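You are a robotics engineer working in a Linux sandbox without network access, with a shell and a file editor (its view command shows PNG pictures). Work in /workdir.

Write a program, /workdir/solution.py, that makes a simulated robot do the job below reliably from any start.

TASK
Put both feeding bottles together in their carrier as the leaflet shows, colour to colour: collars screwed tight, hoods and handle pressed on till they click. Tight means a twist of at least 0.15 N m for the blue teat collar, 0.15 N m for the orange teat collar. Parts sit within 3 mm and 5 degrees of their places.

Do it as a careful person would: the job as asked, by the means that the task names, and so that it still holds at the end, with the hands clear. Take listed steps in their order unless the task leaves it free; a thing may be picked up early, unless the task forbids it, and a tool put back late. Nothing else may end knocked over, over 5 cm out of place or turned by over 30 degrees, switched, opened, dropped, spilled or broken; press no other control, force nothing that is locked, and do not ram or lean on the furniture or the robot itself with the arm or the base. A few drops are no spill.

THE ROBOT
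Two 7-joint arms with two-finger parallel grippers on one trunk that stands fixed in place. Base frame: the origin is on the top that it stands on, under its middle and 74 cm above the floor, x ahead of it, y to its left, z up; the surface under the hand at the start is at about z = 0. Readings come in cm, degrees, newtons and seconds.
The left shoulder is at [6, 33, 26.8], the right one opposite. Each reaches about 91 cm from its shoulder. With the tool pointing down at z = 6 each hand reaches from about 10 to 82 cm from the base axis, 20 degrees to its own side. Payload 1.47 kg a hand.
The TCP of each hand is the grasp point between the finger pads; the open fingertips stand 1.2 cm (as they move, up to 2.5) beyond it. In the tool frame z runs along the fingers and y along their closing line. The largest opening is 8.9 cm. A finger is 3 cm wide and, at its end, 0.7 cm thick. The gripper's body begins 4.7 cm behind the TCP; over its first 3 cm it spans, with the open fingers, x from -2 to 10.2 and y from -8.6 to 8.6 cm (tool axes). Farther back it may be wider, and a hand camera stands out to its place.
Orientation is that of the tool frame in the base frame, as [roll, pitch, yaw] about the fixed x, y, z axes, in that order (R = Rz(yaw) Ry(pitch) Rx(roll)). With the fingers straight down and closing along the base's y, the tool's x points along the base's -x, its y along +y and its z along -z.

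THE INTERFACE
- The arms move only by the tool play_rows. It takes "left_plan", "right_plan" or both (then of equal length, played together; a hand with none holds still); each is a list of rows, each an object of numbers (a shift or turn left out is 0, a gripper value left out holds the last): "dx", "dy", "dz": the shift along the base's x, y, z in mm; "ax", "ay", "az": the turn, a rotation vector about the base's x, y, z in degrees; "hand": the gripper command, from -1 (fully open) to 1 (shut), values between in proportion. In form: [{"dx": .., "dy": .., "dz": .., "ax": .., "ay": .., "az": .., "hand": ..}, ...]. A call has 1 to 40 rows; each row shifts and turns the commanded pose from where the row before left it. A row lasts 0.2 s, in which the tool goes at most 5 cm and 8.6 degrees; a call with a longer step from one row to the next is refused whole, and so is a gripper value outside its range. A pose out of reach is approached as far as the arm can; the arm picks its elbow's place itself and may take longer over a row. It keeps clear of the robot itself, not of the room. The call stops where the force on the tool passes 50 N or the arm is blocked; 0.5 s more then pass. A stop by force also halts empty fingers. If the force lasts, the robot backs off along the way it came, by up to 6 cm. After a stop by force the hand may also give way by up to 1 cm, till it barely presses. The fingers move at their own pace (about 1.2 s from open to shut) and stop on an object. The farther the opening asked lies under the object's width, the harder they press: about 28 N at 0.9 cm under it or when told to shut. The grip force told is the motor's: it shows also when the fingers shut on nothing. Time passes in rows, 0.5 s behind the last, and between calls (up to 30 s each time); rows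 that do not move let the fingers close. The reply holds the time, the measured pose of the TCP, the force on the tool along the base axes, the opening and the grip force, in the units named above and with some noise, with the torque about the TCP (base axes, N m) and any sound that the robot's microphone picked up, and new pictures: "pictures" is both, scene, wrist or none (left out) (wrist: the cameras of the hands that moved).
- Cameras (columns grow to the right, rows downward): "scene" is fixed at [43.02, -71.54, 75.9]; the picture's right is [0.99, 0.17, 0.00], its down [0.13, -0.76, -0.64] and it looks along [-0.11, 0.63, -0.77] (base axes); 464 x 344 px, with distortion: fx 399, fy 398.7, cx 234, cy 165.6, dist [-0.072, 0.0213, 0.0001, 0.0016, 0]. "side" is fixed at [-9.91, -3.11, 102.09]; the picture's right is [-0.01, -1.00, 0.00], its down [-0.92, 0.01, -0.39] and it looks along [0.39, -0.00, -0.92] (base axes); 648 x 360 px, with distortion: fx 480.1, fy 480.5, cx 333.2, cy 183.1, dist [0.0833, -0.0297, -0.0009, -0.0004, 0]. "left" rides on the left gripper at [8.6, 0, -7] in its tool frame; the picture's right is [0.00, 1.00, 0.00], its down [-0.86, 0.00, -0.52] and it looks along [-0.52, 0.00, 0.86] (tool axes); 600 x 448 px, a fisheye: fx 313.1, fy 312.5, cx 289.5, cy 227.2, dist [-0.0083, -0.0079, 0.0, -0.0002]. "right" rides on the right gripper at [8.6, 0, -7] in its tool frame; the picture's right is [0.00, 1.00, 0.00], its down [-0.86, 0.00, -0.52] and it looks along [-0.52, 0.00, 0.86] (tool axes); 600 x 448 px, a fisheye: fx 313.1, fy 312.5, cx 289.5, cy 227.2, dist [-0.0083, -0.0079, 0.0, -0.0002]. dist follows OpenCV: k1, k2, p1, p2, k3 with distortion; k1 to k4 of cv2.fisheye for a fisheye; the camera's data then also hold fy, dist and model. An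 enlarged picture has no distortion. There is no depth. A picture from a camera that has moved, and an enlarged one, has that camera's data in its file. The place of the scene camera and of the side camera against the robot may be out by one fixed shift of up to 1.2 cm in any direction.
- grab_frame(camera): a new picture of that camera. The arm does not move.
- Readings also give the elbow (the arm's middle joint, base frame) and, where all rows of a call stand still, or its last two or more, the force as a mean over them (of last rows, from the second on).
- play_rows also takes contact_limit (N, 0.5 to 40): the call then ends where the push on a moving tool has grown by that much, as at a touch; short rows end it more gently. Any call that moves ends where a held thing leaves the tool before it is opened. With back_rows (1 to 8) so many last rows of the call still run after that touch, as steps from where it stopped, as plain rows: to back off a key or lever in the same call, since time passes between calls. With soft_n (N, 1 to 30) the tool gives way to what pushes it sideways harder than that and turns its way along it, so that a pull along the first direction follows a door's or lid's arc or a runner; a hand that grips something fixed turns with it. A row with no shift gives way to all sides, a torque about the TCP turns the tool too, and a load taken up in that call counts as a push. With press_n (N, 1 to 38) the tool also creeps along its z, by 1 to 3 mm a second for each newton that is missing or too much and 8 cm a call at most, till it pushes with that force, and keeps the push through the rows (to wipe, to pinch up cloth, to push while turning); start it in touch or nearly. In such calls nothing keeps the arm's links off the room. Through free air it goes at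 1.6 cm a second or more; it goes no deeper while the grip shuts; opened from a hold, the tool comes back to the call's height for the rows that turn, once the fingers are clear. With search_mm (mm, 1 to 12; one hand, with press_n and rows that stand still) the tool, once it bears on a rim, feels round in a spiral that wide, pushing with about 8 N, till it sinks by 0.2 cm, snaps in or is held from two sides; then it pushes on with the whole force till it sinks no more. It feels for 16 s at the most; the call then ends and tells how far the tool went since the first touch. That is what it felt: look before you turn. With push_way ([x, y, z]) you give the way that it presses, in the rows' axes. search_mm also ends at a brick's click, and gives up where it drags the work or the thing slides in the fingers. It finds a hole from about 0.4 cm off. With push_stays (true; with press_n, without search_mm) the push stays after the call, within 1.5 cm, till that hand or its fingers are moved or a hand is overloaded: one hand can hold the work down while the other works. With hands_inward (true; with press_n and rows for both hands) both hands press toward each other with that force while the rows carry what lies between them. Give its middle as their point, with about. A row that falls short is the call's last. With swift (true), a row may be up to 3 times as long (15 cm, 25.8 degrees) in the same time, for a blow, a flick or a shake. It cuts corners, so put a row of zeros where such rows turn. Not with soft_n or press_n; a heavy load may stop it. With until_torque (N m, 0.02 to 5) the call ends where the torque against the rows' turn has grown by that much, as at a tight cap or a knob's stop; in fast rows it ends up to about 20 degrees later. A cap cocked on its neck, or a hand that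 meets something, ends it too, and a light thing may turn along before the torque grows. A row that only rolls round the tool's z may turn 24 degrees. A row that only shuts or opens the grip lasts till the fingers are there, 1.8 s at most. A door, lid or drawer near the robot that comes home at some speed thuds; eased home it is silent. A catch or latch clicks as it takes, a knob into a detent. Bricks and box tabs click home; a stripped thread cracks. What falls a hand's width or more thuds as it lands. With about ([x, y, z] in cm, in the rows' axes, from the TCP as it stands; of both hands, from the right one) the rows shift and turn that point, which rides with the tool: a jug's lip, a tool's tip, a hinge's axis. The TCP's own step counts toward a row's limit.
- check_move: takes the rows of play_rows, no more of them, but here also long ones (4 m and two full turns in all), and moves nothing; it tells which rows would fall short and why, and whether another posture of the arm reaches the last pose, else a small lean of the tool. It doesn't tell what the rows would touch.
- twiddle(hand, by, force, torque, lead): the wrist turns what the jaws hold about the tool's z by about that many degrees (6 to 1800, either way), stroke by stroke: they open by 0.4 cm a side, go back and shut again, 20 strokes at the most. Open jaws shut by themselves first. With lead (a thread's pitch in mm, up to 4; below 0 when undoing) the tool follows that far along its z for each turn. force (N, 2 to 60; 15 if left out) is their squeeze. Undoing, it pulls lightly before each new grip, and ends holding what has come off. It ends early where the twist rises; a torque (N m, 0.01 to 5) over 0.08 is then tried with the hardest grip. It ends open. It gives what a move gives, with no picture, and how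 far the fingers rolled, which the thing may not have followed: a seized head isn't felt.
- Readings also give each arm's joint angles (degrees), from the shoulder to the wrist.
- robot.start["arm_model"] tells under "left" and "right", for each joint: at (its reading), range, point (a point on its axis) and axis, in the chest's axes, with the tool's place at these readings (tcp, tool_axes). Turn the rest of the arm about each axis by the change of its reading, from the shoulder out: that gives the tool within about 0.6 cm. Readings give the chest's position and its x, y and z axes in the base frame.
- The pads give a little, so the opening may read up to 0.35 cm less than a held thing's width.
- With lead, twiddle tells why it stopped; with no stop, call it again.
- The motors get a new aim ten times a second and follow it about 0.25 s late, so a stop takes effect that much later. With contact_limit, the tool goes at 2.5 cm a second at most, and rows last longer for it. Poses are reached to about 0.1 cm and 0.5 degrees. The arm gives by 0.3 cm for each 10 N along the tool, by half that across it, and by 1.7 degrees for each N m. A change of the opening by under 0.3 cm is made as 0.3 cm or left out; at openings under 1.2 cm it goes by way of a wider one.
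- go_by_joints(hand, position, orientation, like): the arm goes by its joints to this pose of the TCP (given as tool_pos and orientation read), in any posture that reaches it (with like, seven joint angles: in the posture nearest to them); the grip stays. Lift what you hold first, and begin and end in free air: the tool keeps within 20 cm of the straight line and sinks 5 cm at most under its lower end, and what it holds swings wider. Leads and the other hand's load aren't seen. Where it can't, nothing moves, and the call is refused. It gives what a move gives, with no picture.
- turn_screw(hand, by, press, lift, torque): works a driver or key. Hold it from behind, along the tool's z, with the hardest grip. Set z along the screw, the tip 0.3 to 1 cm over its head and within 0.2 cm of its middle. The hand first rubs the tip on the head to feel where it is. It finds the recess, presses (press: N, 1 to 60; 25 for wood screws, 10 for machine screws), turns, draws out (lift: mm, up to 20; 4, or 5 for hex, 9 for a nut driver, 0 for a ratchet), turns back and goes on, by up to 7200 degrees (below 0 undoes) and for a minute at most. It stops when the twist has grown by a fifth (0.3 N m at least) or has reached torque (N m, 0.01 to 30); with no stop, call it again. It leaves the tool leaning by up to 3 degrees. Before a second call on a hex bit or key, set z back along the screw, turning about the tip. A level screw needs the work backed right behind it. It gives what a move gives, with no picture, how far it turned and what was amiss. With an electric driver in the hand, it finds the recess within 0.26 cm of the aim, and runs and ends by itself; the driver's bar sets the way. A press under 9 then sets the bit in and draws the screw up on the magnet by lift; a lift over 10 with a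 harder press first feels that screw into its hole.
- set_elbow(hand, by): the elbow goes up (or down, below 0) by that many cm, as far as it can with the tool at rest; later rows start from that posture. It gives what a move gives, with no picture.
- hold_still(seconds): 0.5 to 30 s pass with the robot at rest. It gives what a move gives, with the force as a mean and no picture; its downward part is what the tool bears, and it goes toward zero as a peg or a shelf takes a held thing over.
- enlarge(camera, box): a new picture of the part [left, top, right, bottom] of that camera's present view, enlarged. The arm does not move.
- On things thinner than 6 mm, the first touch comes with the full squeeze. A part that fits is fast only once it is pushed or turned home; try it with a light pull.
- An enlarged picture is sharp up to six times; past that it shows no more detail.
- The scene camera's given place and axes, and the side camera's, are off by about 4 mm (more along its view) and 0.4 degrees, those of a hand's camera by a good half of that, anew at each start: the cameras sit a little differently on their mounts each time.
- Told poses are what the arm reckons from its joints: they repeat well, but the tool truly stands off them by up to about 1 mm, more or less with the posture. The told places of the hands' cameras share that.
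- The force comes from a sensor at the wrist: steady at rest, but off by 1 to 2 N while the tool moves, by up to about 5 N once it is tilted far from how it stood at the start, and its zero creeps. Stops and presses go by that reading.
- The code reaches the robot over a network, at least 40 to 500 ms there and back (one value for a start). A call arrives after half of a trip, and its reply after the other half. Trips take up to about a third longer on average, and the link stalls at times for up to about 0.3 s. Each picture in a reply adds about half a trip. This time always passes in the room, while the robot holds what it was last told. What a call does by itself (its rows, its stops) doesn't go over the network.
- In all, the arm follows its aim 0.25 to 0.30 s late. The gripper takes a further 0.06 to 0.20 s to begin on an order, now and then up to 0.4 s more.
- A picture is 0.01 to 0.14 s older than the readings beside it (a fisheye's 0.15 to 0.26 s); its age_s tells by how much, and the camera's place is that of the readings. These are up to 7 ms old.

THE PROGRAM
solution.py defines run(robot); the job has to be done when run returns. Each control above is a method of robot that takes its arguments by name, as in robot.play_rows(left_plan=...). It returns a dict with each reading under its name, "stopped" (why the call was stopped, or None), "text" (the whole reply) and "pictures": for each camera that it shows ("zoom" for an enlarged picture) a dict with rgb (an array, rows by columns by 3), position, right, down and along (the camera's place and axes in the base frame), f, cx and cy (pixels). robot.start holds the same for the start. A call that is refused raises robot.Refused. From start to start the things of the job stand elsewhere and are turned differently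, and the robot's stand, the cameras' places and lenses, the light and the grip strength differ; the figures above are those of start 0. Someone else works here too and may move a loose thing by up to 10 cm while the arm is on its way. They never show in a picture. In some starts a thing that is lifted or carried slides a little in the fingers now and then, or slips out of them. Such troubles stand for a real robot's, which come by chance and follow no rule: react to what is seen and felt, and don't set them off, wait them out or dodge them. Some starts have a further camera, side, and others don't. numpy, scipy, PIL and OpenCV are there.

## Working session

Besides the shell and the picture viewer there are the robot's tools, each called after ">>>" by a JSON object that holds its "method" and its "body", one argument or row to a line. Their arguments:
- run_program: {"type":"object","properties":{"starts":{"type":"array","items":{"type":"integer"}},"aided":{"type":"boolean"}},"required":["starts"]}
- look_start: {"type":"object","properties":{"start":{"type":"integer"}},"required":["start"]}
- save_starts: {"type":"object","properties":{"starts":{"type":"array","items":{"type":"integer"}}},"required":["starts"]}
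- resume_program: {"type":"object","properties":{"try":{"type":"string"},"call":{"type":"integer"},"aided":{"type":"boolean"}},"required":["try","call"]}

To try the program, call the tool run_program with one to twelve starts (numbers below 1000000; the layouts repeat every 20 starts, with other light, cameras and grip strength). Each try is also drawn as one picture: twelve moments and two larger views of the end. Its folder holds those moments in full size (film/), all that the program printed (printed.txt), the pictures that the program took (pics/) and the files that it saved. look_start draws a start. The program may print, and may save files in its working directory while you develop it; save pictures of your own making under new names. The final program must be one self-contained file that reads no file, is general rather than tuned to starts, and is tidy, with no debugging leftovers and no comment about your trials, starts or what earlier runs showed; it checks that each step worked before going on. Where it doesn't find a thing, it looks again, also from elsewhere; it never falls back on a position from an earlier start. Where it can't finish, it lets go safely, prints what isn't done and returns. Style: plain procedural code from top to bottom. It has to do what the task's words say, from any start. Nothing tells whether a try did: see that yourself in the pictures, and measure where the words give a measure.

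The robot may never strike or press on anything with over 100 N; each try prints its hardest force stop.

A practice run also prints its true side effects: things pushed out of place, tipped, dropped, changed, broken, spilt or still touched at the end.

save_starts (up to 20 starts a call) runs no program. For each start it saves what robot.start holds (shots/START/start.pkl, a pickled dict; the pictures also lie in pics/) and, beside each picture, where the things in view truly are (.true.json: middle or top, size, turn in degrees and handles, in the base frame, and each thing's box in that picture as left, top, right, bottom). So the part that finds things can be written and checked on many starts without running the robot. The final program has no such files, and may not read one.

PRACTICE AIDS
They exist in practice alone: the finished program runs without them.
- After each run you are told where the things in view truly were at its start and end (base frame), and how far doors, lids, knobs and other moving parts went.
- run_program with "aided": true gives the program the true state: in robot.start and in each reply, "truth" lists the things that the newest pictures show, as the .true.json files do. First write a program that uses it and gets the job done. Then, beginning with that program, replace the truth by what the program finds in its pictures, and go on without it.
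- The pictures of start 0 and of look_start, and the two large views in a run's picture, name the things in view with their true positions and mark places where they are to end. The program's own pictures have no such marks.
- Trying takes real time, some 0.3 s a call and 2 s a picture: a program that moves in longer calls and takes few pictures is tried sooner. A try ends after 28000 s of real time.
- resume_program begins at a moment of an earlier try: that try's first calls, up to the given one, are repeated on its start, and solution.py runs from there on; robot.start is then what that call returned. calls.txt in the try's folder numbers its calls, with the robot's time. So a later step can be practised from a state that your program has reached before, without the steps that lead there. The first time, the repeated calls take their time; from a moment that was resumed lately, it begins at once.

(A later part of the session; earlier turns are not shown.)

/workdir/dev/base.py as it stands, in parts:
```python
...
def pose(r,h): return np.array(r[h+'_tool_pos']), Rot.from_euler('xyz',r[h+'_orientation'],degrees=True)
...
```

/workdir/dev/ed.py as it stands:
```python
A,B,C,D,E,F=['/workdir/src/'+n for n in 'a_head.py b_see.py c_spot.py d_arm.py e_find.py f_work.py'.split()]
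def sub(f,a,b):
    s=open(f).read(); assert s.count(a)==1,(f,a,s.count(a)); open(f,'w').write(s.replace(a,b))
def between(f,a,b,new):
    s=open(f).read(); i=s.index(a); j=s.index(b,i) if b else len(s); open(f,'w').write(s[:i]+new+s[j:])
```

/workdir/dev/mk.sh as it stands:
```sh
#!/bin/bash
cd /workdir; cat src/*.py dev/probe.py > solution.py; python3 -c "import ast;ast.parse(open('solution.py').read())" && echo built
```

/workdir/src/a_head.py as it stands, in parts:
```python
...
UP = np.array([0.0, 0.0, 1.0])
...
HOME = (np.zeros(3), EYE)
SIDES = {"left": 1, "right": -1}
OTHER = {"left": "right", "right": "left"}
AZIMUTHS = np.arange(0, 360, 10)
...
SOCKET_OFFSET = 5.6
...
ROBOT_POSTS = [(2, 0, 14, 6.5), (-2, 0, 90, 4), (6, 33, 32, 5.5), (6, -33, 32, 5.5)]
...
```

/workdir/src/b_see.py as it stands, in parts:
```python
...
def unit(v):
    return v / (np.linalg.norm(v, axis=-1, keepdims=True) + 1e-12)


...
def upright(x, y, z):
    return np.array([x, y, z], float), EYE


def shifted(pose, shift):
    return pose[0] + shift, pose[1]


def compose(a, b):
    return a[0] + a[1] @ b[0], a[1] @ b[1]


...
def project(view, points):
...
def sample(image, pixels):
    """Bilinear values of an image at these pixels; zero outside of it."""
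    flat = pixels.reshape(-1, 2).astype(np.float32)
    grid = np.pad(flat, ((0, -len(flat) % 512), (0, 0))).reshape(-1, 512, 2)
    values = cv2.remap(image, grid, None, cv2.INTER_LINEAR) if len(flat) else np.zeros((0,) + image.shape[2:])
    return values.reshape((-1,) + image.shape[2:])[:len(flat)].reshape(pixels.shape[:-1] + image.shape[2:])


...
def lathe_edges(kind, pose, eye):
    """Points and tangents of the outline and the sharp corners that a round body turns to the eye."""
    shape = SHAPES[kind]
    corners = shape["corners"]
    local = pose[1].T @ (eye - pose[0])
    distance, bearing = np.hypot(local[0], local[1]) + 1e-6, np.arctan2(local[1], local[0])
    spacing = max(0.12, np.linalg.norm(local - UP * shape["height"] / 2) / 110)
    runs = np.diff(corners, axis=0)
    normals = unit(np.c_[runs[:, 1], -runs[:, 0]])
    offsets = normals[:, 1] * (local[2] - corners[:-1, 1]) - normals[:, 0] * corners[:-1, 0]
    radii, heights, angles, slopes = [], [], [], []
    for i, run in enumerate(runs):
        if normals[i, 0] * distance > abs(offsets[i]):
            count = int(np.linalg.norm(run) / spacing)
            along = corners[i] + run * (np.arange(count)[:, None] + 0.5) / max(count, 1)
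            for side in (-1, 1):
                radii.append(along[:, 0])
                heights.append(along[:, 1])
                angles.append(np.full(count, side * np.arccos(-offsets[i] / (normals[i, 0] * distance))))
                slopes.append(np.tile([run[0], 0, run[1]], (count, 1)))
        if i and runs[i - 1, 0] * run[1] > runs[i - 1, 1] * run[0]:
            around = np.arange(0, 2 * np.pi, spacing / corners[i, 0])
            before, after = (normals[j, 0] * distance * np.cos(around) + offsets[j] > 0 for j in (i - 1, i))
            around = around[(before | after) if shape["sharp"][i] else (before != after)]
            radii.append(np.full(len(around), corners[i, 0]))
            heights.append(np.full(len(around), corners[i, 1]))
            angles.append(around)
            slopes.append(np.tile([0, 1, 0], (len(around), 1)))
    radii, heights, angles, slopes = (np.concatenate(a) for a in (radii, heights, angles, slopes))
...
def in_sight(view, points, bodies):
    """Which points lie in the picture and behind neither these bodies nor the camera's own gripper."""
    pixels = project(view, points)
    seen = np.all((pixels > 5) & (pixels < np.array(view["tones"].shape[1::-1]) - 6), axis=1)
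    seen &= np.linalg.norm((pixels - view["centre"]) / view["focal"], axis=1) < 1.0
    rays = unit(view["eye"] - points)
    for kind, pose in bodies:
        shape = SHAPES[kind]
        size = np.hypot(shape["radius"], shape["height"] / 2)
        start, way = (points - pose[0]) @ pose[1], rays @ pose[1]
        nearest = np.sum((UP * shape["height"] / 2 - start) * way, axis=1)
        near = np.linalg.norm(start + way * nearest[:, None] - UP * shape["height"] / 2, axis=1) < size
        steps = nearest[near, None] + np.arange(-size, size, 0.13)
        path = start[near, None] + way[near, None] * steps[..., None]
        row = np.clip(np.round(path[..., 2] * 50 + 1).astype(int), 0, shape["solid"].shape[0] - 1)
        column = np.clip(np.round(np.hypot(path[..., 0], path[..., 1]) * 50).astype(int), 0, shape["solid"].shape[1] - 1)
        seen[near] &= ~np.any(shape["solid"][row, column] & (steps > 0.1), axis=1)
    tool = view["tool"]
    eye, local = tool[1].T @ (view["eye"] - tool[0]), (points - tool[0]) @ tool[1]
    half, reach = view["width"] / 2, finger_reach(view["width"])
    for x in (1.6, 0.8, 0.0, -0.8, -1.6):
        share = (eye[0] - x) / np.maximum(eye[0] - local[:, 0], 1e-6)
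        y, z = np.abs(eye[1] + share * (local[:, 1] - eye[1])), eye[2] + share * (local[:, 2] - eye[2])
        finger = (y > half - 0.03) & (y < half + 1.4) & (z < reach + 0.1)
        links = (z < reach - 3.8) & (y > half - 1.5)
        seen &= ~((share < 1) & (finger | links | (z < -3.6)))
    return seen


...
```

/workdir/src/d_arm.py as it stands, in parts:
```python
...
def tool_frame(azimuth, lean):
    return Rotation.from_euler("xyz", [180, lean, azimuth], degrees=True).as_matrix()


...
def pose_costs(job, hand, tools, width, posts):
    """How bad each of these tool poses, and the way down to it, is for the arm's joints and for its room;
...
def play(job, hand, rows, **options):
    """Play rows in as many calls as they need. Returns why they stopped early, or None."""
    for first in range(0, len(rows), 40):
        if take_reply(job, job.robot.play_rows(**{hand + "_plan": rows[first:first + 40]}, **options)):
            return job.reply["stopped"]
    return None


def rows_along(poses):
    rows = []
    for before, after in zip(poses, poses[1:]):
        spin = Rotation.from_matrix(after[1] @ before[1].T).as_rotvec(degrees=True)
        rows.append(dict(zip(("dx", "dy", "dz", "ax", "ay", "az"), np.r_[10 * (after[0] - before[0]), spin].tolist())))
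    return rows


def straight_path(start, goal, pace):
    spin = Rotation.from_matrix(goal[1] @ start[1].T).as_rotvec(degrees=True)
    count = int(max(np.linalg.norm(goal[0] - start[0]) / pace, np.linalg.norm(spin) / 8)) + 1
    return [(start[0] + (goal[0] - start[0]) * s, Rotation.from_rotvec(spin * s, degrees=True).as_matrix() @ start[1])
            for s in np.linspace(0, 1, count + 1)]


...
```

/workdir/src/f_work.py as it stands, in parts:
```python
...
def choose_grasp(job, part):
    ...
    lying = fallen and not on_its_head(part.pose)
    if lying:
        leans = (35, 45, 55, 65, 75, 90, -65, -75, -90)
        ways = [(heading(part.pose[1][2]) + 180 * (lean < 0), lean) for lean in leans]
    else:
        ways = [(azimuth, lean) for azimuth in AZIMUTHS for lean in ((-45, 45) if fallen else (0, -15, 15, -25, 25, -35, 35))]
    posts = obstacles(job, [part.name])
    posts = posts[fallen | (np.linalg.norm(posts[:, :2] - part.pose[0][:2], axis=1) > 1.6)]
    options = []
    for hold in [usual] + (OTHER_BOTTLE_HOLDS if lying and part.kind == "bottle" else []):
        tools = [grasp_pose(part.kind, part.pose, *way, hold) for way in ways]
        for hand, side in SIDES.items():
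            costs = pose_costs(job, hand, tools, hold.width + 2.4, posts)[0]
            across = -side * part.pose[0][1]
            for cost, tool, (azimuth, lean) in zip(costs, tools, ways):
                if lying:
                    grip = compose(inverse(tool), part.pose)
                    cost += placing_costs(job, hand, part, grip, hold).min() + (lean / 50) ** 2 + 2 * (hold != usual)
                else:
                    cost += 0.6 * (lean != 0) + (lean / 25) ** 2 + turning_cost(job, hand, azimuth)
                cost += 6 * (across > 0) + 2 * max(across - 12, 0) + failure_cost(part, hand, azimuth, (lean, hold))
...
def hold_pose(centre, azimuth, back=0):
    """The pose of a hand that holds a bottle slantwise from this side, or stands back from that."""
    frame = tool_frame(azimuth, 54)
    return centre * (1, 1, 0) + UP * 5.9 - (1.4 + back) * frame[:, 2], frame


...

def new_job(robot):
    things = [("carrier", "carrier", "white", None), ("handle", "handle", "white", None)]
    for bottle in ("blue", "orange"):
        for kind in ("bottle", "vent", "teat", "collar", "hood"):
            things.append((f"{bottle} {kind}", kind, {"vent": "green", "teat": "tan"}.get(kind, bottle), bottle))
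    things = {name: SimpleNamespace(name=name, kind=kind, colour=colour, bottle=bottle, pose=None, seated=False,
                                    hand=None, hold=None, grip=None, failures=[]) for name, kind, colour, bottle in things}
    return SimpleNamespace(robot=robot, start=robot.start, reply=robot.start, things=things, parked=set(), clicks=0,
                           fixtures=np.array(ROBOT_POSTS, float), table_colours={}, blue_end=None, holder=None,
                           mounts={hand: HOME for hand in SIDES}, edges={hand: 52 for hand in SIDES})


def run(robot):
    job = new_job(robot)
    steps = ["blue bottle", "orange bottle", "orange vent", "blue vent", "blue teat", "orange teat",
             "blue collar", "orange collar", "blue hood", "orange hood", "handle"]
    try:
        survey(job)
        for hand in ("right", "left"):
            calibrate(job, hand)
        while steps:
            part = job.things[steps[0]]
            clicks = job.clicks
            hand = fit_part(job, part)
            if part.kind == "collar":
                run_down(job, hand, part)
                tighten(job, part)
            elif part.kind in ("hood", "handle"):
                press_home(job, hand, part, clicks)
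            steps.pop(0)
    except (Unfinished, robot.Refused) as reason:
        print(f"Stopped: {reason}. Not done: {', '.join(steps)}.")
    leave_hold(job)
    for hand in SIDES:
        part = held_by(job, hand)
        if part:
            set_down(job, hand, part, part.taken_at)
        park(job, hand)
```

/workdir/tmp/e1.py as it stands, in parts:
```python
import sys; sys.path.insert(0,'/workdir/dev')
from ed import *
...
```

>>> {"method": "resume_program", "body": {
  "try": "025_start51",
  "call": 38,
  "aided": true
}}

```text
start 51: the program ran to its end; ended at 786 s after 361 calls; force stops 0; side effects: none; picture: runs/026_start51/film.png
truly, at the start (base frame, cm): bottle carrier middle [33.6, 2.4, 1.7], turned 95.0 degrees; blue feeding bottle middle [40.6, 41.0, 5.7], turned -96.0 degrees; vent tube middle [40.8, 33.0, 4.6], turned 84.0 degrees; teat middle [32.0, 25.9, 2.5], turned 84.0 degrees; orange feeding bottle middle [32.2, -39.4, 5.7], turned -95.0 degrees; vent tube middle [40.9, -32.1, 4.6], turned 85.0 degrees; teat middle [33.6, -23.4, 2.5], turned 85.0 degrees; blue teat collar middle [24.3, -37.7, 1.6], turned 85.0 degrees; blue bottle hood middle [25.6, 41.6, 2.7], turned 84.0 degrees; orange teat collar middle [24.1, 27.7, 1.6], turned 84.0 degrees; orange bottle hood middle [25.6, -23.7, 2.7], turned 85.0 degrees; carrier handle middle [40.1, -40.6, 9.7], turned 85.0 degrees; green drying tray middle [32.8, 33.8, 3.0], turned -96.0 degrees; bottle leaflet middle [60.7, 3.6, 13.3], turned -89.0 degrees; purple drying tray middle [32.9, -31.4, 3.0], turned -95.0 degrees
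truly, at the end (base frame, cm): bottle carrier middle [33.6, 2.0, 1.7], turned 93.0 degrees; blue feeding bottle middle [33.3, 7.5, 5.8], turned 21.0 degrees; vent tube middle [33.3, 7.5, 8.8], turned 70.0 degrees; teat middle [33.3, 7.5, 13.4], turned 70.0 degrees; orange feeding bottle middle [33.9, -3.6, 5.8], turned -17.0 degrees; vent tube middle [33.8, -3.7, 8.8], turned 136.0 degrees; teat middle [33.9, -3.6, 13.4], turned 66.0 degrees; blue teat collar middle [33.3, 7.5, 11.1], turned -122.0 degrees; blue bottle hood middle [33.3, 7.5, 14.1], turned 84.0 degrees; orange teat collar middle [33.9, -3.6, 11.1], turned -132.0 degrees; orange bottle hood middle [33.8, -3.7, 14.2], turned 63.0 degrees; carrier handle middle [33.6, 2.0, 10.5], turned 85.0 degrees; green drying tray middle [32.8, 33.8, 3.0], turned -96.0 degrees; purple drying tray middle [32.9, -31.4, 3.0], turned -95.0 degrees
```

```bash
cd /workdir && python3 dev/summ.py 026
```

```text
026_start51 fetches 11 #5:reloc | Gl-75/4.60 | #36: it found no way there; nothing moved | #116:search | #137:search | twist 0.49 | twist 0.42 | real 1644 cpu 34
```

```bash
cd /workdir && cat src/*.py > tmp/final.py && awk 'length>120 {print FILENAME":"FNR": "length": "$0}' src/*.py; python3 - <<'E'
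import ast,re
s=open('/workdir/tmp/final.py').read(); t=ast.parse(s)
names=[n.name for n in t.body if isinstance(n,(ast.FunctionDef,ast.ClassDef))]+[x.id for n in t.body if isinstance(n,ast.Assign) for x in n.targets]
loads=[n.id for n in ast.walk(t) if isinstance(n,ast.Name) and isinstance(n.ctx,ast.Load)]
print('unused top',[n for n in names if n not in loads])
import builtins
for f in t.body:
    if isinstance(f,ast.FunctionDef):
        st={n.id for n in ast.walk(f) if isinstance(n,ast.Name) and isinstance(n.ctx,ast.Store)}|{a.arg for n in ast.walk(f) if isinstance(n,ast.arguments) for a in n.args+([n.kwarg] if n.kwarg else [])}|{n.name for n in ast.walk(f) if isinstance(n,ast.ExceptHandler) and n.name}
        ld={n.id for n in ast.walk(f) if isinstance(n,ast.Name) and isinstance(n.ctx,ast.Load)}
        un=st-ld-{'_'}
        und=ld-st-set(names)-set(dir(builtins))-{'np','cv2','Rotation','SimpleNamespace','namedtuple'}
        sh=st&set(names)
        if un or und or sh: print(f.name,'unused',un,'undefined',und,'shadows',sh)
E
```

```text
src/b_see.py:205: 121:         column = np.clip(np.round(np.hypot(path[..., 0], path[..., 1]) * 50).astype(int), 0, shape["solid"].shape[1] - 1)
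src/c_spot.py:156: 122:     clear = np.max([sample(view["masks"][name], project(view, ground)) for view in views for name in ("wood", "tray")], 0)
src/d_arm.py:28: 123:     return origins + frames @ model["tcp"], frames @ np.array(model["tool_axes"]).T, np.stack(points, 1), np.stack(axes, 1)
src/d_arm.py:55: 121:     finger = [(x, half + r, reach - back, r) for x in (-1.1, 0, 1.1) for back, r in ((0.45, 0.45), (1.6, 0.6), (3, 0.7))]
src/d_arm.py:211: 122:     ends = [shifted(pose, UP * max(0, height - pose[0][2])) for height in np.arange(2, 46, 1.5) for pose in (start, goal)]
src/d_arm.py:237: 121:         stopped = play(job, hand, [row for ends in zip(path, path[1:]) for row in rows_along(straight_path(*ends, 4.5))])
src/e_find.py:18: 124:     return compose(job.things["carrier"].pose, upright({"blue": 1, "orange": -1, None: 0}[colour] * SOCKET_OFFSET, 0, 0))[0]
src/e_find.py:43: 121:         if thing is None or score < 0.5 or np.any(np.linalg.norm(bulky[:, :2] - middle[:2], axis=1) < bulky[:, 3] + 0.5):
src/f_work.py:54: 126:         ways = [(azimuth, lean) for azimuth in AZIMUTHS for lean in ((-45, 45) if fallen else (0, -15, 15, -25, 25, -35, 35))]
src/f_work.py:329: 127:         near, far = (pose_costs(job, holder, [hold_pose(centre, a, back) for a in AZIMUTHS], 7.2, posts)[0] for back in (0, 7))
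src/f_work.py:330: 128:         turning, joints = pose_costs(job, OTHER[holder], [(centre + UP * 12.5, tool_frame(a, 0)) for a in AZIMUTHS], 6.4, posts)
src/f_work.py:438: 123:                                     hand=None, hold=None, grip=None, failures=[]) for name, kind, colour, bottle in things}
unused top []
lathe_edges unused set() undefined set() shadows {'run'}
```

```bash
cd /workdir && cat > tmp/e2.py <<'E'
import sys; sys.path.insert(0,'/workdir/dev')
from ed import *
sub(B,'''        row = np.clip(np.round(path[..., 2] * 50 + 1).astype(int), 0, shape["solid"].shape[0] - 1)
        column = np.clip(np.round(np.hypot(path[..., 0], path[..., 1]) * 50).astype(int), 0, shape["solid"].shape[1] - 1)
''','''        rows, columns = shape["solid"].shape
        row = np.clip(np.round(path[..., 2] * 50 + 1).astype(int), 0, rows - 1)
        column = np.clip(np.round(np.hypot(path[..., 0], path[..., 1]) * 50).astype(int), 0, columns - 1)
''')
sub(B,'''    runs = np.diff(corners, axis=0)
    normals = unit(np.c_[runs[:, 1], -runs[:, 0]])''','''    sides = np.diff(corners, axis=0)
    normals = unit(np.c_[sides[:, 1], -sides[:, 0]])''')
sub(B,'''    for i, run in enumerate(runs):
        if normals[i, 0] * distance > abs(offsets[i]):
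            count = int(np.linalg.norm(run) / spacing)
            along = corners[i] + run * (np.arange(count)[:, None] + 0.5) / max(count, 1)
            for side in (-1, 1):
                radii.append(along[:, 0])
                heights.append(along[:, 1])
                angles.append(np.full(count, side * np.arccos(-offsets[i] / (normals[i, 0] * distance))))
                slopes.append(np.tile([run[0], 0, run[1]], (count, 1)))
        if i and runs[i - 1, 0] * run[1] > runs[i - 1, 1] * run[0]:''','''    for i, side in enumerate(sides):
        if normals[i, 0] * distance > abs(offsets[i]):
            count = int(np.linalg.norm(side) / spacing)
            along = corners[i] + side * (np.arange(count)[:, None] + 0.5) / max(count, 1)
            for sign in (-1, 1):
                radii.append(along[:, 0])
                heights.append(along[:, 1])
                angles.append(np.full(count, sign * np.arccos(-offsets[i] / (normals[i, 0] * distance))))
                slopes.append(np.tile([side[0], 0, side[1]], (count, 1)))
        if i and sides[i - 1, 0] * side[1] > sides[i - 1, 1] * side[0]:''')
sub(C,'''    clear = np.max([sample(view["masks"][name], project(view, ground)) for view in views for name in ("wood", "tray")], 0)
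''','''    clear = np.max([sample(view["masks"]["wood"] + view["masks"]["tray"], project(view, ground)) for view in views], 0)
''')
sub(D,'''    return origins + frames @ model["tcp"], frames @ np.array(model["tool_axes"]).T, np.stack(points, 1), np.stack(axes, 1)
''','''    tcp, tool_axes = origins + frames @ model["tcp"], frames @ np.array(model["tool_axes"]).T
    return tcp, tool_axes, np.stack(points, 1), np.stack(axes, 1)
''')
sub(D,'''    finger = [(x, half + r, reach - back, r) for x in (-1.1, 0, 1.1) for back, r in ((0.45, 0.45), (1.6, 0.6), (3, 0.7))]
''','''    finger = [(x, half + radius, reach - back, radius)
              for x in (-1.1, 0, 1.1) for back, radius in ((0.45, 0.45), (1.6, 0.6), (3, 0.7))]
''')
sub(D,'''    ends = [shifted(pose, UP * max(0, height - pose[0][2])) for height in np.arange(2, 46, 1.5) for pose in (start, goal)]
''','''    ends = [shifted(pose, UP * max(0, z - pose[0][2])) for z in np.arange(2, 46, 1.5) for pose in (start, goal)]
''')
sub(D,'''        stopped = play(job, hand, [row for ends in zip(path, path[1:]) for row in rows_along(straight_path(*ends, 4.5))])
''','''        rows = [row for ends in zip(path, path[1:]) for row in rows_along(straight_path(*ends, 4.5))]
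        stopped = play(job, hand, rows)
''')
sub(E,'''    return compose(job.things["carrier"].pose, upright({"blue": 1, "orange": -1, None: 0}[colour] * SOCKET_OFFSET, 0, 0))[0]
''','''    """Where the bottle of this colour goes in the carrier; without a colour, where the handle goes."""
    position, frame = job.things["carrier"].pose
    return position + frame[:, 0] * SOCKET_OFFSET * {"blue": 1, "orange": -1, None: 0}[colour]
''')
sub(E,'''        if thing is None or score < 0.5 or np.any(np.linalg.norm(bulky[:, :2] - middle[:2], axis=1) < bulky[:, 3] + 0.5):
''','''        in_fixture = np.any(np.linalg.norm(bulky[:, :2] - middle[:2], axis=1) < bulky[:, 3] + 0.5)
        if thing is None or score < 0.5 or in_fixture:
''')
sub(F,'''        ways = [(azimuth, lean) for azimuth in AZIMUTHS for lean in ((-45, 45) if fallen else (0, -15, 15, -25, 25, -35, 35))]
''','''        leans = (-45, 45) if fallen else (0, -15, 15, -25, 25, -35, 35)
        ways = [(azimuth, lean) for azimuth in AZIMUTHS for lean in leans]
''')
sub(F,'''    options = []
    for holder, side in SIDES.items():
        near, far = (pose_costs(job, holder, [hold_pose(centre, a, back) for a in AZIMUTHS], 7.2, posts)[0] for back in (0, 7))
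        turning, joints = pose_costs(job, OTHER[holder], [(centre + UP * 12.5, tool_frame(a, 0)) for a in AZIMUTHS], 6.4, posts)
''','''    holds = [[hold_pose(centre, azimuth, back) for azimuth in AZIMUTHS] for back in (0, 7)]
    twists = [(centre + UP * 12.5, tool_frame(azimuth, 0)) for azimuth in AZIMUTHS]
    options = []
    for holder, side in SIDES.items():
        near, far = (pose_costs(job, holder, tools, 7.2, posts)[0] for tools in holds)
        turning, joints = pose_costs(job, OTHER[holder], twists, 6.4, posts)
''')
between(F,'def new_job(robot):','def run(robot):','''def new_thing(kind, bottle=None):
    """A thing, with the colour that it shows and the colour of the bottle that it belongs to."""
    name = f"{bottle} {kind}" if bottle else kind
    colour = {"vent": "green", "teat": "tan"}.get(kind, bottle or "white")
    return SimpleNamespace(name=name, kind=kind, colour=colour, bottle=bottle, pose=None, seated=False,
                           hand=None, hold=None, grip=None, failures=[])


def new_job(robot):
    things = [new_thing("carrier"), new_thing("handle")]
    for bottle in ("blue", "orange"):
        things += [new_thing(kind, bottle) for kind in ("bottle", "vent", "teat", "collar", "hood")]
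    return SimpleNamespace(robot=robot, start=robot.start, reply=robot.start, things={t.name: t for t in things},
                           fixtures=np.array(ROBOT_POSTS, float), edges={hand: 52 for hand in SIDES},
                           mounts={hand: HOME for hand in SIDES}, table_colours={}, blue_end=None,
                           parked=set(), holder=None, clicks=0)


''')
E
python3 tmp/e2.py && dev/mk.sh && awk 'length>120 {print FILENAME":"FNR": "length": "$0}' src/*.py; grep -n "runs\b" src/b_see.py; mkdir -p old/src027 && cp src/*.py old/src027/
```

```text
built
```

>>> {"method": "run_program", "body": {
  "starts": [100,101,102,103,104,105,106,107,108,109]
}}

```text
start 100: the program ran to its end; ended at 729 s after 352 calls; force stops 0; side effects: none; picture: runs/027_start100/film.png
truly, at the start (base frame, cm): bottle carrier middle [27.1, -0.2, 1.7], turned -7.0 degrees; blue feeding bottle middle [34.4, 38.5, 5.7], turned -66.0 degrees; vent tube middle [38.5, 31.6, 4.6], turned 114.0 degrees; teat middle [34.4, 21.1, 2.5], turned 114.0 degrees; orange feeding bottle middle [31.3, -44.6, 5.7], turned -95.0 degrees; vent tube middle [40.0, -37.3, 4.6], turned 85.0 degrees; teat middle [32.7, -28.6, 2.5], turned 85.0 degrees; blue teat collar middle [23.5, -42.9, 1.6], turned 85.0 degrees; blue bottle hood middle [21.1, 31.6, 2.7], turned 114.0 degrees; orange teat collar middle [26.7, 18.7, 1.6], turned 114.0 degrees; orange bottle hood middle [24.7, -28.9, 2.7], turned 85.0 degrees; carrier handle middle [39.3, -45.8, 9.7], turned 85.0 degrees; green drying tray middle [31.2, 28.4, 3.0], turned -66.0 degrees; bottle leaflet middle [60.8, -11.7, 13.3], turned -89.0 degrees; purple drying tray middle [32.0, -36.6, 3.0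], turned -95.0 degrees
truly, at the end (base frame, cm): bottle carrier middle [27.4, -0.7, 1.7], turned -7.0 degrees; blue feeding bottle middle [21.8, 0.0, 5.8], turned -69.0 degrees; vent tube middle [21.8, -0.1, 8.8], turned -161.0 degrees; teat middle [21.9, -0.1, 13.4], turned 126.0 degrees; orange feeding bottle middle [32.9, -1.4, 5.8], turned 147.0 degrees; vent tube middle [32.9, -1.4, 8.8], turned 73.0 degrees; teat middle [32.9, -1.4, 13.4], turned 72.0 degrees; blue teat collar middle [21.8, 0.0, 11.1], turned -47.0 degrees; blue bottle hood middle [21.9, -0.1, 14.2], turned -156.0 degrees; orange teat collar middle [32.9, -1.4, 11.1], turned -98.0 degrees; orange bottle hood middle [32.9, -1.4, 14.1], turned 85.0 degrees; carrier handle middle [27.4, -0.7, 10.5], turned 165.0 degrees; purple drying tray middle [32.0, -36.6, 3.0], turned -95.0 degrees; green drying tray middle [31.2, 28.4, 3.0], turned -66.0 degrees

start 101: the program ran to its end; ended at 796 s after 363 calls; force stops 0; side effects: none; picture: runs/027_start101/film.png
truly, at the start (base frame, cm): bottle carrier middle [32.2, 2.7, 1.7], turned 56.0 degrees; blue feeding bottle middle [40.6, 47.7, 5.7], turned -98.0 degrees; vent tube middle [40.6, 39.6, 4.6], turned 82.0 degrees; teat middle [31.6, 32.8, 2.5], turned 82.0 degrees; orange feeding bottle middle [34.7, -35.4, 5.7], turned -94.0 degrees; vent tube middle [43.3, -28.0, 4.6], turned 86.0 degrees; teat middle [36.0, -19.4, 2.5], turned 86.0 degrees; blue teat collar middle [26.8, -33.8, 1.6], turned 86.0 degrees; blue bottle hood middle [25.6, 48.7, 2.7], turned 82.0 degrees; orange teat collar middle [23.8, 34.8, 1.6], turned 82.0 degrees; orange bottle hood middle [27.9, -19.8, 2.7], turned 86.0 degrees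; carrier handle middle [42.7, -36.5, 9.7], turned 86.0 degrees; bottle leaflet middle [62.5, 6.0, 13.3], turned -90.0 degrees; green drying tray middle [32.6, 40.7, 3.0], turned -98.0 degrees
truly, at the end (base frame, cm): bottle carrier middle [32.5, 2.9, 1.7], turned 56.0 degrees; blue feeding bottle middle [35.7, 7.6, 5.8], turned -35.0 degrees; vent tube middle [35.7, 7.6, 8.8], turned 73.0 degrees; teat middle [35.7, 7.6, 13.4], turned 67.0 degrees; orange feeding bottle middle [29.4, -1.6, 5.8], turned -80.0 degrees; vent tube middle [29.4, -1.7, 8.8], turned 89.0 degrees; teat middle [29.4, -1.6, 13.4], turned 39.0 degrees; blue teat collar middle [35.7, 7.6, 11.1], turned -121.0 degrees; blue bottle hood middle [35.7, 7.6, 14.1], turned 79.0 degrees; orange teat collar middle [29.4, -1.6, 11.1], turned 175.0 degrees; orange bottle hood middle [29.4, -1.6, 14.1], turned 58.0 degrees; carrier handle middle [32.5, 2.9, 10.5], turned -103.0 degrees; green drying tray middle [32.6, 40.7, 3.0], turned -98.0 degrees; purple drying tray middle [35.3, -27.4, 3.0], turned -94.0 degrees

start 102: the program ran to its end; ended at 691 s after 356 calls; force stops 0; side effects: none; picture: runs/027_start102/film.png
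truly, at the start (base frame, cm): bottle carrier middle [38.8, -2.6, 1.7], turned -22.0 degrees; blue feeding bottle middle [34.7, 41.8, 5.7], turned -63.0 degrees; vent tube middle [39.2, 35.1, 4.6], turned 117.0 degrees; teat middle [35.6, 24.4, 2.5], turned 117.0 degrees; orange feeding bottle middle [33.3, -38.4, 5.7], turned -102.0 degrees; vent tube middle [42.7, -32.1, 4.6], turned 78.0 degrees; teat middle [36.5, -22.7, 2.5], turned 78.0 degrees; blue teat collar middle [25.7, -35.8, 1.6], turned 78.0 degrees; blue bottle hood middle [21.8, 34.2, 2.7], turned 117.0 degrees; orange teat collar middle [28.0, 21.7, 1.6], turned 117.0 degrees; orange bottle hood middle [28.5, -22.1, 2.7], turned 78.0 degrees; carrier handle middle [41.0, -40.5, 9.7], turned 78.0 degrees; green drying tray middle [32.0, 31.5, 3.0], turned -63.0 degrees; bottle leaflet middle [62.5, 1.0, 13.3], turned -90.0 degrees; purple drying tray middle [34.9, -30.5, 3.0], turned -102.0 degrees
truly, at the end (base frame, cm): bottle carrier middle [38.8, -2.7, 1.7], turned -23.0 degrees; blue feeding bottle middle [33.7, -0.5, 5.8], turned -84.0 degrees; vent tube middle [33.6, -0.5, 8.8], turned 170.0 degrees; teat middle [33.6, -0.5, 13.4], turned 109.0 degrees; orange feeding bottle middle [44.0, -5.0, 5.8], turned 20.0 degrees; vent tube middle [44.0, -5.0, 8.8], turned 106.0 degrees; teat middle [43.9, -5.0, 13.4], turned 76.0 degrees; blue teat collar middle [33.7, -0.5, 11.1], turned -85.0 degrees; blue bottle hood middle [33.7, -0.5, 14.1], turned 176.0 degrees; orange teat collar middle [44.0, -5.0, 11.1], turned -102.0 degrees; orange bottle hood middle [44.0, -5.0, 14.2], turned 79.0 degrees; carrier handle middle [38.8, -2.7, 10.5], turned 139.0 degrees; green drying tray middle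 [32.0, 31.5, 3.0], turned -63.0 degrees; purple drying tray middle [34.9, -30.5, 3.0], turned -102.0 degrees

start 103: the program ran to its end; ended at 766 s after 366 calls; force stops 0; side effects: none; picture: runs/027_start103/film.png
truly, at the start (base frame, cm): bottle carrier middle [32.4, 13.3, 1.7], turned -4.0 degrees; blue feeding bottle middle [39.2, 55.8, 5.7], turned -78.0 degrees; vent tube middle [41.8, 48.2, 4.6], turned 102.0 degrees; teat middle [35.7, 38.7, 2.5], turned 102.0 degrees; orange feeding bottle middle [32.9, -29.0, 5.7], turned -91.0 degrees; vent tube middle [41.0, -21.1, 4.6], turned 89.0 degrees; teat middle [33.1, -13.0, 2.5], turned 89.0 degrees; blue teat collar middle [24.9, -27.8, 1.6], turned 89.0 degrees; blue bottle hood middle [24.7, 51.7, 2.7], turned 102.0 degrees; orange teat collar middle [27.6, 38.0, 1.6], turned 102.0 degrees; orange bottle hood middle [25.1, -13.8, 2.7], turned 89.0 degrees; carrier handle middle [40.8, -29.6, 9.7], turned 89.0 degrees; bottle leaflet middle [62.4, 12.5, 13.3], turned -89.0 degrees; green drying tray middle [34.0, 46.5, 3.0], turned -78.0 degrees; purple drying tray middle [33.0, -21.0, 3.0], turned -91.0 degrees
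truly, at the end (base frame, cm): bottle carrier middle [32.6, 13.3, 1.7], turned -7.0 degrees; blue feeding bottle middle [27.1, 13.9, 5.8], turned -73.0 degrees; vent tube middle [27.1, 13.9, 8.8], turned 174.0 degrees; teat middle [27.1, 13.9, 13.4], turned 123.0 degrees; orange feeding bottle middle [38.2, 12.5, 5.8], turned 172.0 degrees; vent tube middle [38.2, 12.5, 8.8], turned 82.0 degrees; teat middle [38.2, 12.5, 13.4], turned 84.0 degrees; blue teat collar middle [27.1, 13.9, 11.1], turned -174.0 degrees; blue bottle hood middle [27.1, 13.9, 14.1], turned 134.0 degrees; orange teat collar middle [38.2, 12.5, 11.1], turned -100.0 degrees; orange bottle hood middle [38.2, 12.5, 14.2], turned 90.0 degrees; carrier handle middle [32.6, 13.3, 10.5], turned 169.0 degrees; green drying tray middle [34.0, 46.5, 3.0], turned -78.0 degrees; purple drying tray middle [33.0, -21.0, 3.0], turned -91.0 degrees

start 104: the program ran to its end; ended at 712 s after 359 calls; force stops 0; side effects: none; picture: runs/027_start104/film.png
truly, at the start (base frame, cm): bottle carrier middle [24.5, 5.6, 1.7], turned 125.0 degrees; blue feeding bottle middle [38.2, 40.9, 5.7], turned -100.0 degrees; vent tube middle [37.8, 32.8, 4.6], turned 80.0 degrees; teat middle [28.6, 26.3, 2.5], turned 80.0 degrees; orange feeding bottle middle [29.2, -41.8, 5.7], turned -81.0 degrees; vent tube middle [35.9, -32.7, 4.6], turned 99.0 degrees; teat middle [26.8, -26.0, 2.5], turned 99.0 degrees; blue teat collar middle [21.1, -42.0, 1.6], turned 99.0 degrees; blue bottle hood middle [23.2, 42.4, 2.7], turned 80.0 degrees; orange teat collar middle [20.9, 28.6, 1.6], turned 80.0 degrees; orange bottle hood middle [19.1, -28.2, 2.7], turned 99.0 degrees; carrier handle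 middle [37.2, -41.1, 9.7], turned 99.0 degrees; bottle leaflet middle [57.5, 1.0, 13.3], turned -90.0 degrees; green drying tray middle [29.9, 34.1, 3.0], turned -100.0 degrees; purple drying tray middle [28.0, -33.9, 3.0], turned -81.0 degrees
truly, at the end (base frame, cm): bottle carrier middle [25.0, 5.5, 1.7], turned 123.0 degrees; blue feeding bottle middle [22.0, 10.2, 5.8], turned -108.0 degrees; vent tube middle [22.0, 10.2, 8.8], turned 97.0 degrees; teat middle [22.0, 10.2, 13.4], turned 88.0 degrees; orange feeding bottle middle [28.2, 0.9, 5.8], turned 31.0 degrees; vent tube middle [28.1, 0.8, 8.8], turned 121.0 degrees; teat middle [28.2, 0.8, 13.4], turned 93.0 degrees; blue teat collar middle [22.0, 10.2, 11.1], turned -60.0 degrees; blue bottle hood middle [22.0, 10.2, 14.1], turned 87.0 degrees; orange teat collar middle [28.2, 0.9, 11.1], turned -122.0 degrees; orange bottle hood middle [28.2, 0.9, 14.1], turned 99.0 degrees; carrier handle middle [25.0, 5.5, 10.5], turned 128.0 degrees; green drying tray middle [29.9, 34.1, 3.0], turned -100.0 degrees; purple drying tray middle [28.0, -33.9, 3.0], turned -82.0 degrees

start 105: the program ran to its end; ended at 827 s after 366 calls; force stops 0; side effects: none; picture: runs/027_start105/film.png
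truly, at the start (base frame, cm): bottle carrier middle [38.7, -7.9, 1.7], turned -29.0 degrees; blue feeding bottle middle [44.1, 36.9, 5.7], turned -99.0 degrees; vent tube middle [43.8, 28.8, 4.6], turned 81.0 degrees; teat middle [34.7, 22.1, 2.5], turned 81.0 degrees; orange feeding bottle middle [32.5, -43.9, 5.7], turned -99.0 degrees; vent tube middle [41.6, -37.3, 4.6], turned 81.0 degrees; teat middle [35.0, -28.1, 2.5], turned 81.0 degrees; blue teat collar middle [24.7, -41.6, 1.6], turned 81.0 degrees; blue bottle hood middle [29.1, 38.2, 2.7], turned 81.0 degrees; orange teat collar middle [27.0, 24.3, 1.6], turned 81.0 degrees; orange bottle hood middle [27.0, -27.8, 2.7], turned 81.0 degrees; carrier handle middle [40.3, -45.7, 9.7], turned 81.0 degrees; bottle leaflet middle [62.5, -4.0, 13.3], turned -90.0 degrees; purple drying tray middle [33.7, -36.0, 3.0], turned -99.0 degrees; green drying tray middle [35.9, 30.0, 3.0], turned -99.0 degrees
truly, at the end (base frame, cm): bottle carrier middle [39.8, -8.2, 1.7], turned -34.0 degrees; blue feeding bottle middle [35.1, -5.1, 5.8], turned -102.0 degrees; vent tube middle [35.1, -5.1, 8.8], turned 123.0 degrees; teat middle [35.1, -5.1, 13.4], turned 95.0 degrees; orange feeding bottle middle [44.6, -11.3, 5.8], turned -9.0 degrees; vent tube middle [44.6, -11.3, 8.8], turned 80.0 degrees; teat middle [44.6, -11.3, 13.4], turned 75.0 degrees; blue teat collar middle [35.1, -5.1, 11.1], turned -91.0 degrees; blue bottle hood middle [35.1, -5.1, 14.1], turned 141.0 degrees; orange teat collar middle [44.6, -11.3, 11.1], turned -118.0 degrees; orange bottle hood middle [44.6, -11.2, 14.2], turned 82.0 degrees; carrier handle middle [39.8, -8.2, 10.5], turned 130.0 degrees; purple drying tray middle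 [33.7, -36.0, 3.0], turned -99.0 degrees; green drying tray middle [35.9, 30.0, 3.0], turned -99.0 degrees

start 106: the program ran to its end; ended at 686 s after 355 calls; force stops 0; side effects: none; picture: runs/027_start106/film.png
truly, at the start (base frame, cm): bottle carrier middle [31.7, 2.6, 1.7], turned -22.0 degrees; blue feeding bottle middle [41.7, 37.2, 5.7], turned -104.0 degrees; vent tube middle [40.8, 29.2, 4.6], turned 76.0 degrees; teat middle [31.1, 23.3, 2.5], turned 76.0 degrees; orange feeding bottle middle [32.1, -33.8, 5.7], turned -88.0 degrees; vent tube middle [39.8, -25.5, 4.6], turned 92.0 degrees; teat middle [31.5, -17.8, 2.5], turned 92.0 degrees; blue teat collar middle [24.1, -33.0, 1.6], turned 92.0 degrees; blue bottle hood middle [26.8, 39.8, 2.7], turned 76.0 degrees; orange teat collar middle [23.6, 26.2, 1.6], turned 76.0 degrees; orange bottle hood middle [23.6, -19.1, 2.7], turned 92.0 degrees; carrier handle middle [40.1, -34.0, 9.7], turned 92.0 degrees; green drying tray middle [33.0, 31.1, 3.0], turned -104.0 degrees; bottle leaflet middle [61.3, 4.2, 13.3], turned -88.0 degrees; purple drying tray middle [31.8, -25.8, 3.0], turned -88.0 degrees
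truly, at the end (base frame, cm): bottle carrier middle [32.1, 2.2, 1.7], turned -25.0 degrees; blue feeding bottle middle [27.1, 4.6, 5.8], turned -108.0 degrees; vent tube middle [27.1, 4.5, 8.8], turned 141.0 degrees; teat middle [27.1, 4.6, 13.4], turned 74.0 degrees; orange feeding bottle middle [37.2, -0.1, 5.8], turned -9.0 degrees; vent tube middle [37.2, -0.1, 8.8], turned 72.0 degrees; teat middle [37.2, -0.1, 13.4], turned 71.0 degrees; blue teat collar middle [27.1, 4.6, 11.1], turned -24.0 degrees; blue bottle hood middle [27.1, 4.6, 14.1], turned 127.0 degrees; orange teat collar middle [37.2, -0.1, 11.1], turned -141.0 degrees; orange bottle hood middle [37.2, -0.1, 14.2], turned 92.0 degrees; carrier handle middle [32.1, 2.2, 10.5], turned 142.0 degrees; green drying tray middle [33.0, 31.1, 3.0], turned -104.0 degrees; purple drying tray middle [31.8, -25.8, 3.0], turned -88.0 degrees

start 107: the program ran to its end; ended at 767 s after 367 calls; force stops 0; side effects: none; picture: runs/027_start107/film.png
truly, at the start (base frame, cm): bottle carrier middle [27.7, 1.2, 1.7], turned 86.0 degrees; blue feeding bottle middle [38.0, 48.5, 5.7], turned -98.0 degrees; vent tube middle [37.9, 40.5, 4.6], turned 82.0 degrees; teat middle [28.8, 33.7, 2.5], turned 82.0 degrees; orange feeding bottle middle [27.8, -32.7, 5.7], turned -92.0 degrees; vent tube middle [36.1, -25.0, 4.6], turned 88.0 degrees; teat middle [28.4, -16.7, 2.5], turned 88.0 degrees; blue teat collar middle [19.8, -31.3, 1.6], turned 88.0 degrees; blue bottle hood middle [23.0, 49.7, 2.7], turned 82.0 degrees; orange teat collar middle [21.0, 35.8, 1.6], turned 82.0 degrees; orange bottle hood middle [20.4, -17.4, 2.7], turned 88.0 degrees; carrier handle middle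 [35.7, -33.5, 9.7], turned 88.0 degrees; bottle leaflet middle [56.0, 1.9, 13.3], turned -91.0 degrees; green drying tray middle [30.0, 41.6, 3.0], turned -98.0 degrees; purple drying tray middle [28.1, -24.7, 3.0], turned -92.0 degrees
truly, at the end (base frame, cm): bottle carrier middle [27.9, 1.5, 1.7], turned 84.0 degrees; blue feeding bottle middle [28.5, 7.1, 5.8], turned -170.0 degrees; vent tube middle [28.6, 7.1, 8.8], turned 69.0 degrees; teat middle [28.6, 7.1, 13.4], turned 64.0 degrees; orange feeding bottle middle [27.4, -4.0, 5.8], turned -68.0 degrees; vent tube middle [27.4, -4.0, 8.8], turned 80.0 degrees; teat middle [27.5, -4.0, 13.4], turned 80.0 degrees; blue teat collar middle [28.5, 7.1, 11.1], turned -125.0 degrees; blue bottle hood middle [28.5, 7.1, 14.1], turned 80.0 degrees; orange teat collar middle [27.4, -4.0, 11.1], turned -138.0 degrees; orange bottle hood middle [27.4, -4.0, 14.1], turned 58.0 degrees; carrier handle middle [27.9, 1.5, 10.5], turned 88.0 degrees; green drying tray middle [30.0, 41.6, 3.0], turned -98.0 degrees; purple drying tray middle [28.1, -24.7, 3.0], turned -92.0 degrees

start 108: the program ran to its end; ended at 703 s after 356 calls; force stops 0; side effects: none; picture: runs/027_start108/film.png
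truly, at the start (base frame, cm): bottle carrier middle [27.8, 9.7, 1.7], turned 95.0 degrees; blue feeding bottle middle [43.4, 45.4, 5.7], turned -102.0 degrees; vent tube middle [42.8, 37.4, 4.6], turned 78.0 degrees; teat middle [33.3, 31.2, 2.5], turned 78.0 degrees; orange feeding bottle middle [36.6, -31.0, 5.7], turned -73.0 degrees; vent tube middle [41.9, -21.0, 4.6], turned 107.0 degrees; teat middle [31.9, -15.8, 2.5], turned 107.0 degrees; blue teat collar middle [28.7, -32.5, 1.6], turned 107.0 degrees; blue bottle hood middle [28.5, 47.5, 2.7], turned 78.0 degrees; orange teat collar middle [25.7, 33.8, 1.6], turned 78.0 degrees; orange bottle hood middle [24.5, -19.1, 2.7], turned 107.0 degrees; carrier handle middle [44.4, -29.2, 9.7], turned 107.0 degrees; bottle leaflet middle [62.5, 6.0, 13.3], turned -90.0 degrees; green drying tray middle [34.9, 39.0, 3.0], turned -102.0 degrees; purple drying tray middle [34.2, -23.4, 3.0], turned -73.0 degrees
truly, at the end (base frame, cm): bottle carrier middle [27.9, 9.7, 1.7], turned 94.0 degrees; blue feeding bottle middle [27.6, 15.4, 5.8], turned -153.0 degrees; vent tube middle [27.7, 15.4, 8.8], turned 78.0 degrees; teat middle [27.7, 15.4, 13.4], turned 74.0 degrees; orange feeding bottle middle [28.3, 4.1, 5.8], turned -2.0 degrees; vent tube middle [28.3, 4.2, 8.8], turned 136.0 degrees; teat middle [28.3, 4.2, 13.4], turned 106.0 degrees; blue teat collar middle [27.6, 15.4, 11.1], turned -82.0 degrees; blue bottle hood middle [27.6, 15.4, 14.1], turned 74.0 degrees; orange teat collar middle [28.3, 4.1, 11.1], turned -149.0 degrees; orange bottle hood middle [28.3, 4.1, 14.1], turned 107.0 degrees; carrier handle middle [27.9, 9.7, 10.5], turned 107.0 degrees; green drying tray middle [34.9,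 39.0, 3.0], turned -102.0 degrees; purple drying tray middle [34.2, -23.4, 3.0], turned -73.0 degrees

start 109: the program ran to its end; ended at 771 s after 361 calls; force stops 0; side effects: none; picture: runs/027_start109/film.png
truly, at the start (base frame, cm): bottle carrier middle [28.9, 6.7, 1.7], turned 139.0 degrees; blue feeding bottle middle [35.1, 43.1, 5.7], turned -89.0 degrees; vent tube middle [36.2, 35.1, 4.6], turned 91.0 degrees; teat middle [28.4, 27.0, 2.5], turned 91.0 degrees; orange feeding bottle middle [28.0, -40.6, 5.7], turned -96.0 degrees; vent tube middle [36.8, -33.5, 4.6], turned 84.0 degrees; teat middle [29.7, -24.7, 2.5], turned 84.0 degrees; blue teat collar middle [20.1, -38.7, 1.6], turned 84.0 degrees; blue bottle hood middle [20.1, 41.8, 2.7], turned 91.0 degrees; orange teat collar middle [20.3, 27.8, 1.6], turned 91.0 degrees; orange bottle hood middle [21.6, -24.8, 2.7], turned 84.0 degrees; carrier handle middle [35.9, -41.9, 9.7], turned 84.0 degrees; bottle leaflet middle [55.8, 7.8, 13.3], turned -86.0 degrees; green drying tray middle [28.2, 35.0, 3.0], turned -89.0 degrees
truly, at the end (base frame, cm): bottle carrier middle [29.3, 6.7, 1.7], turned 136.0 degrees; blue feeding bottle middle [25.4, 10.6, 5.8], turned -102.0 degrees; vent tube middle [25.3, 10.6, 8.8], turned 126.0 degrees; teat middle [25.3, 10.6, 13.4], turned 110.0 degrees; orange feeding bottle middle [33.4, 2.8, 5.8], turned 4.0 degrees; vent tube middle [33.4, 2.9, 8.8], turned 73.0 degrees; teat middle [33.4, 2.9, 13.4], turned 68.0 degrees; blue teat collar middle [25.4, 10.6, 11.1], turned 144.0 degrees; blue bottle hood middle [25.4, 10.6, 14.1], turned 100.0 degrees; orange teat collar middle [33.4, 2.8, 11.1], turned -119.0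 degrees; orange bottle hood middle [33.4, 2.8, 14.1], turned 85.0 degrees; carrier handle middle [29.3, 6.7, 10.5], turned 117.0 degrees; green drying tray middle [28.2, 34.9, 3.0], turned -89.0 degrees; purple drying tray middle [28.8, -32.6, 3.0], turned -96.0 degrees
```

```bash
cd /workdir; python3 dev/summ.py 027; cat runs/027_start*/printed.txt | head; ls runs/027_start100
```

```text
027_start100 fetches 11 #37:search | #114:search | #135:search | twist 0.47 | twist 0.50 | #280:slid blue hood 0.76 | real 1594 cpu 28
027_start101 fetches 11 #112:search | #133:search | twist 0.57 | twist 0.52 | #339:slid handle 0.31 | #342:search | #346:slid handle 0.46 | real 1655 cpu 29
027_start102 fetches 11 #114:search | #135:search | twist 0.50 | twist 0.42 | real 1544 cpu 30
027_start103 fetches 12 #111:search | #132:search | twist 0.45 | #224:search | twist 0.41 | #282:= locate_part(blue hood) -> False | #282:reloc | real 1721 cpu 31
027_start104 fetches 12 #112:search | #133:search | #152:search | twist 0.42 | twist 0.45 | #272:= locate_part(blue hood) -> False | #272:reloc | real 1665 cpu 34
027_start105 fetches 11 #72:slid orange vent 0.55 | #90:slid blue vent 0.70 | #114:search | #135:search | #154:search | twist 0.47 | #219:slid orange collar 0.51 | #224:search | twist 0.46 | real 1861 cpu 29
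027_start106 fetches 11 #112:search | #133:search | #152:search | twist 0.59 | #221:search | twist 0.54 | real 1542 cpu 28
027_start107 fetches 11 #112:search | #133:search | twist 0.56 | twist 0.44 | real 1686 cpu 28
027_start108 fetches 11 #111:search | #132:search | twist 0.49 | #219:search | twist 0.54 | real 1515 cpu 31
027_start109 fetches 12 #53:slid orange bottle 0.52 | #111:search | #119:= locate_part(orange teat) -> False | #119:reloc | #137:search | #156:search | twist 0.54 | #221:search | twist 0.46 | real 1767 cpu 31
calls.txt
film
film.png
log.txt
pics
printed.txt
rec.pkl
solution.py
```

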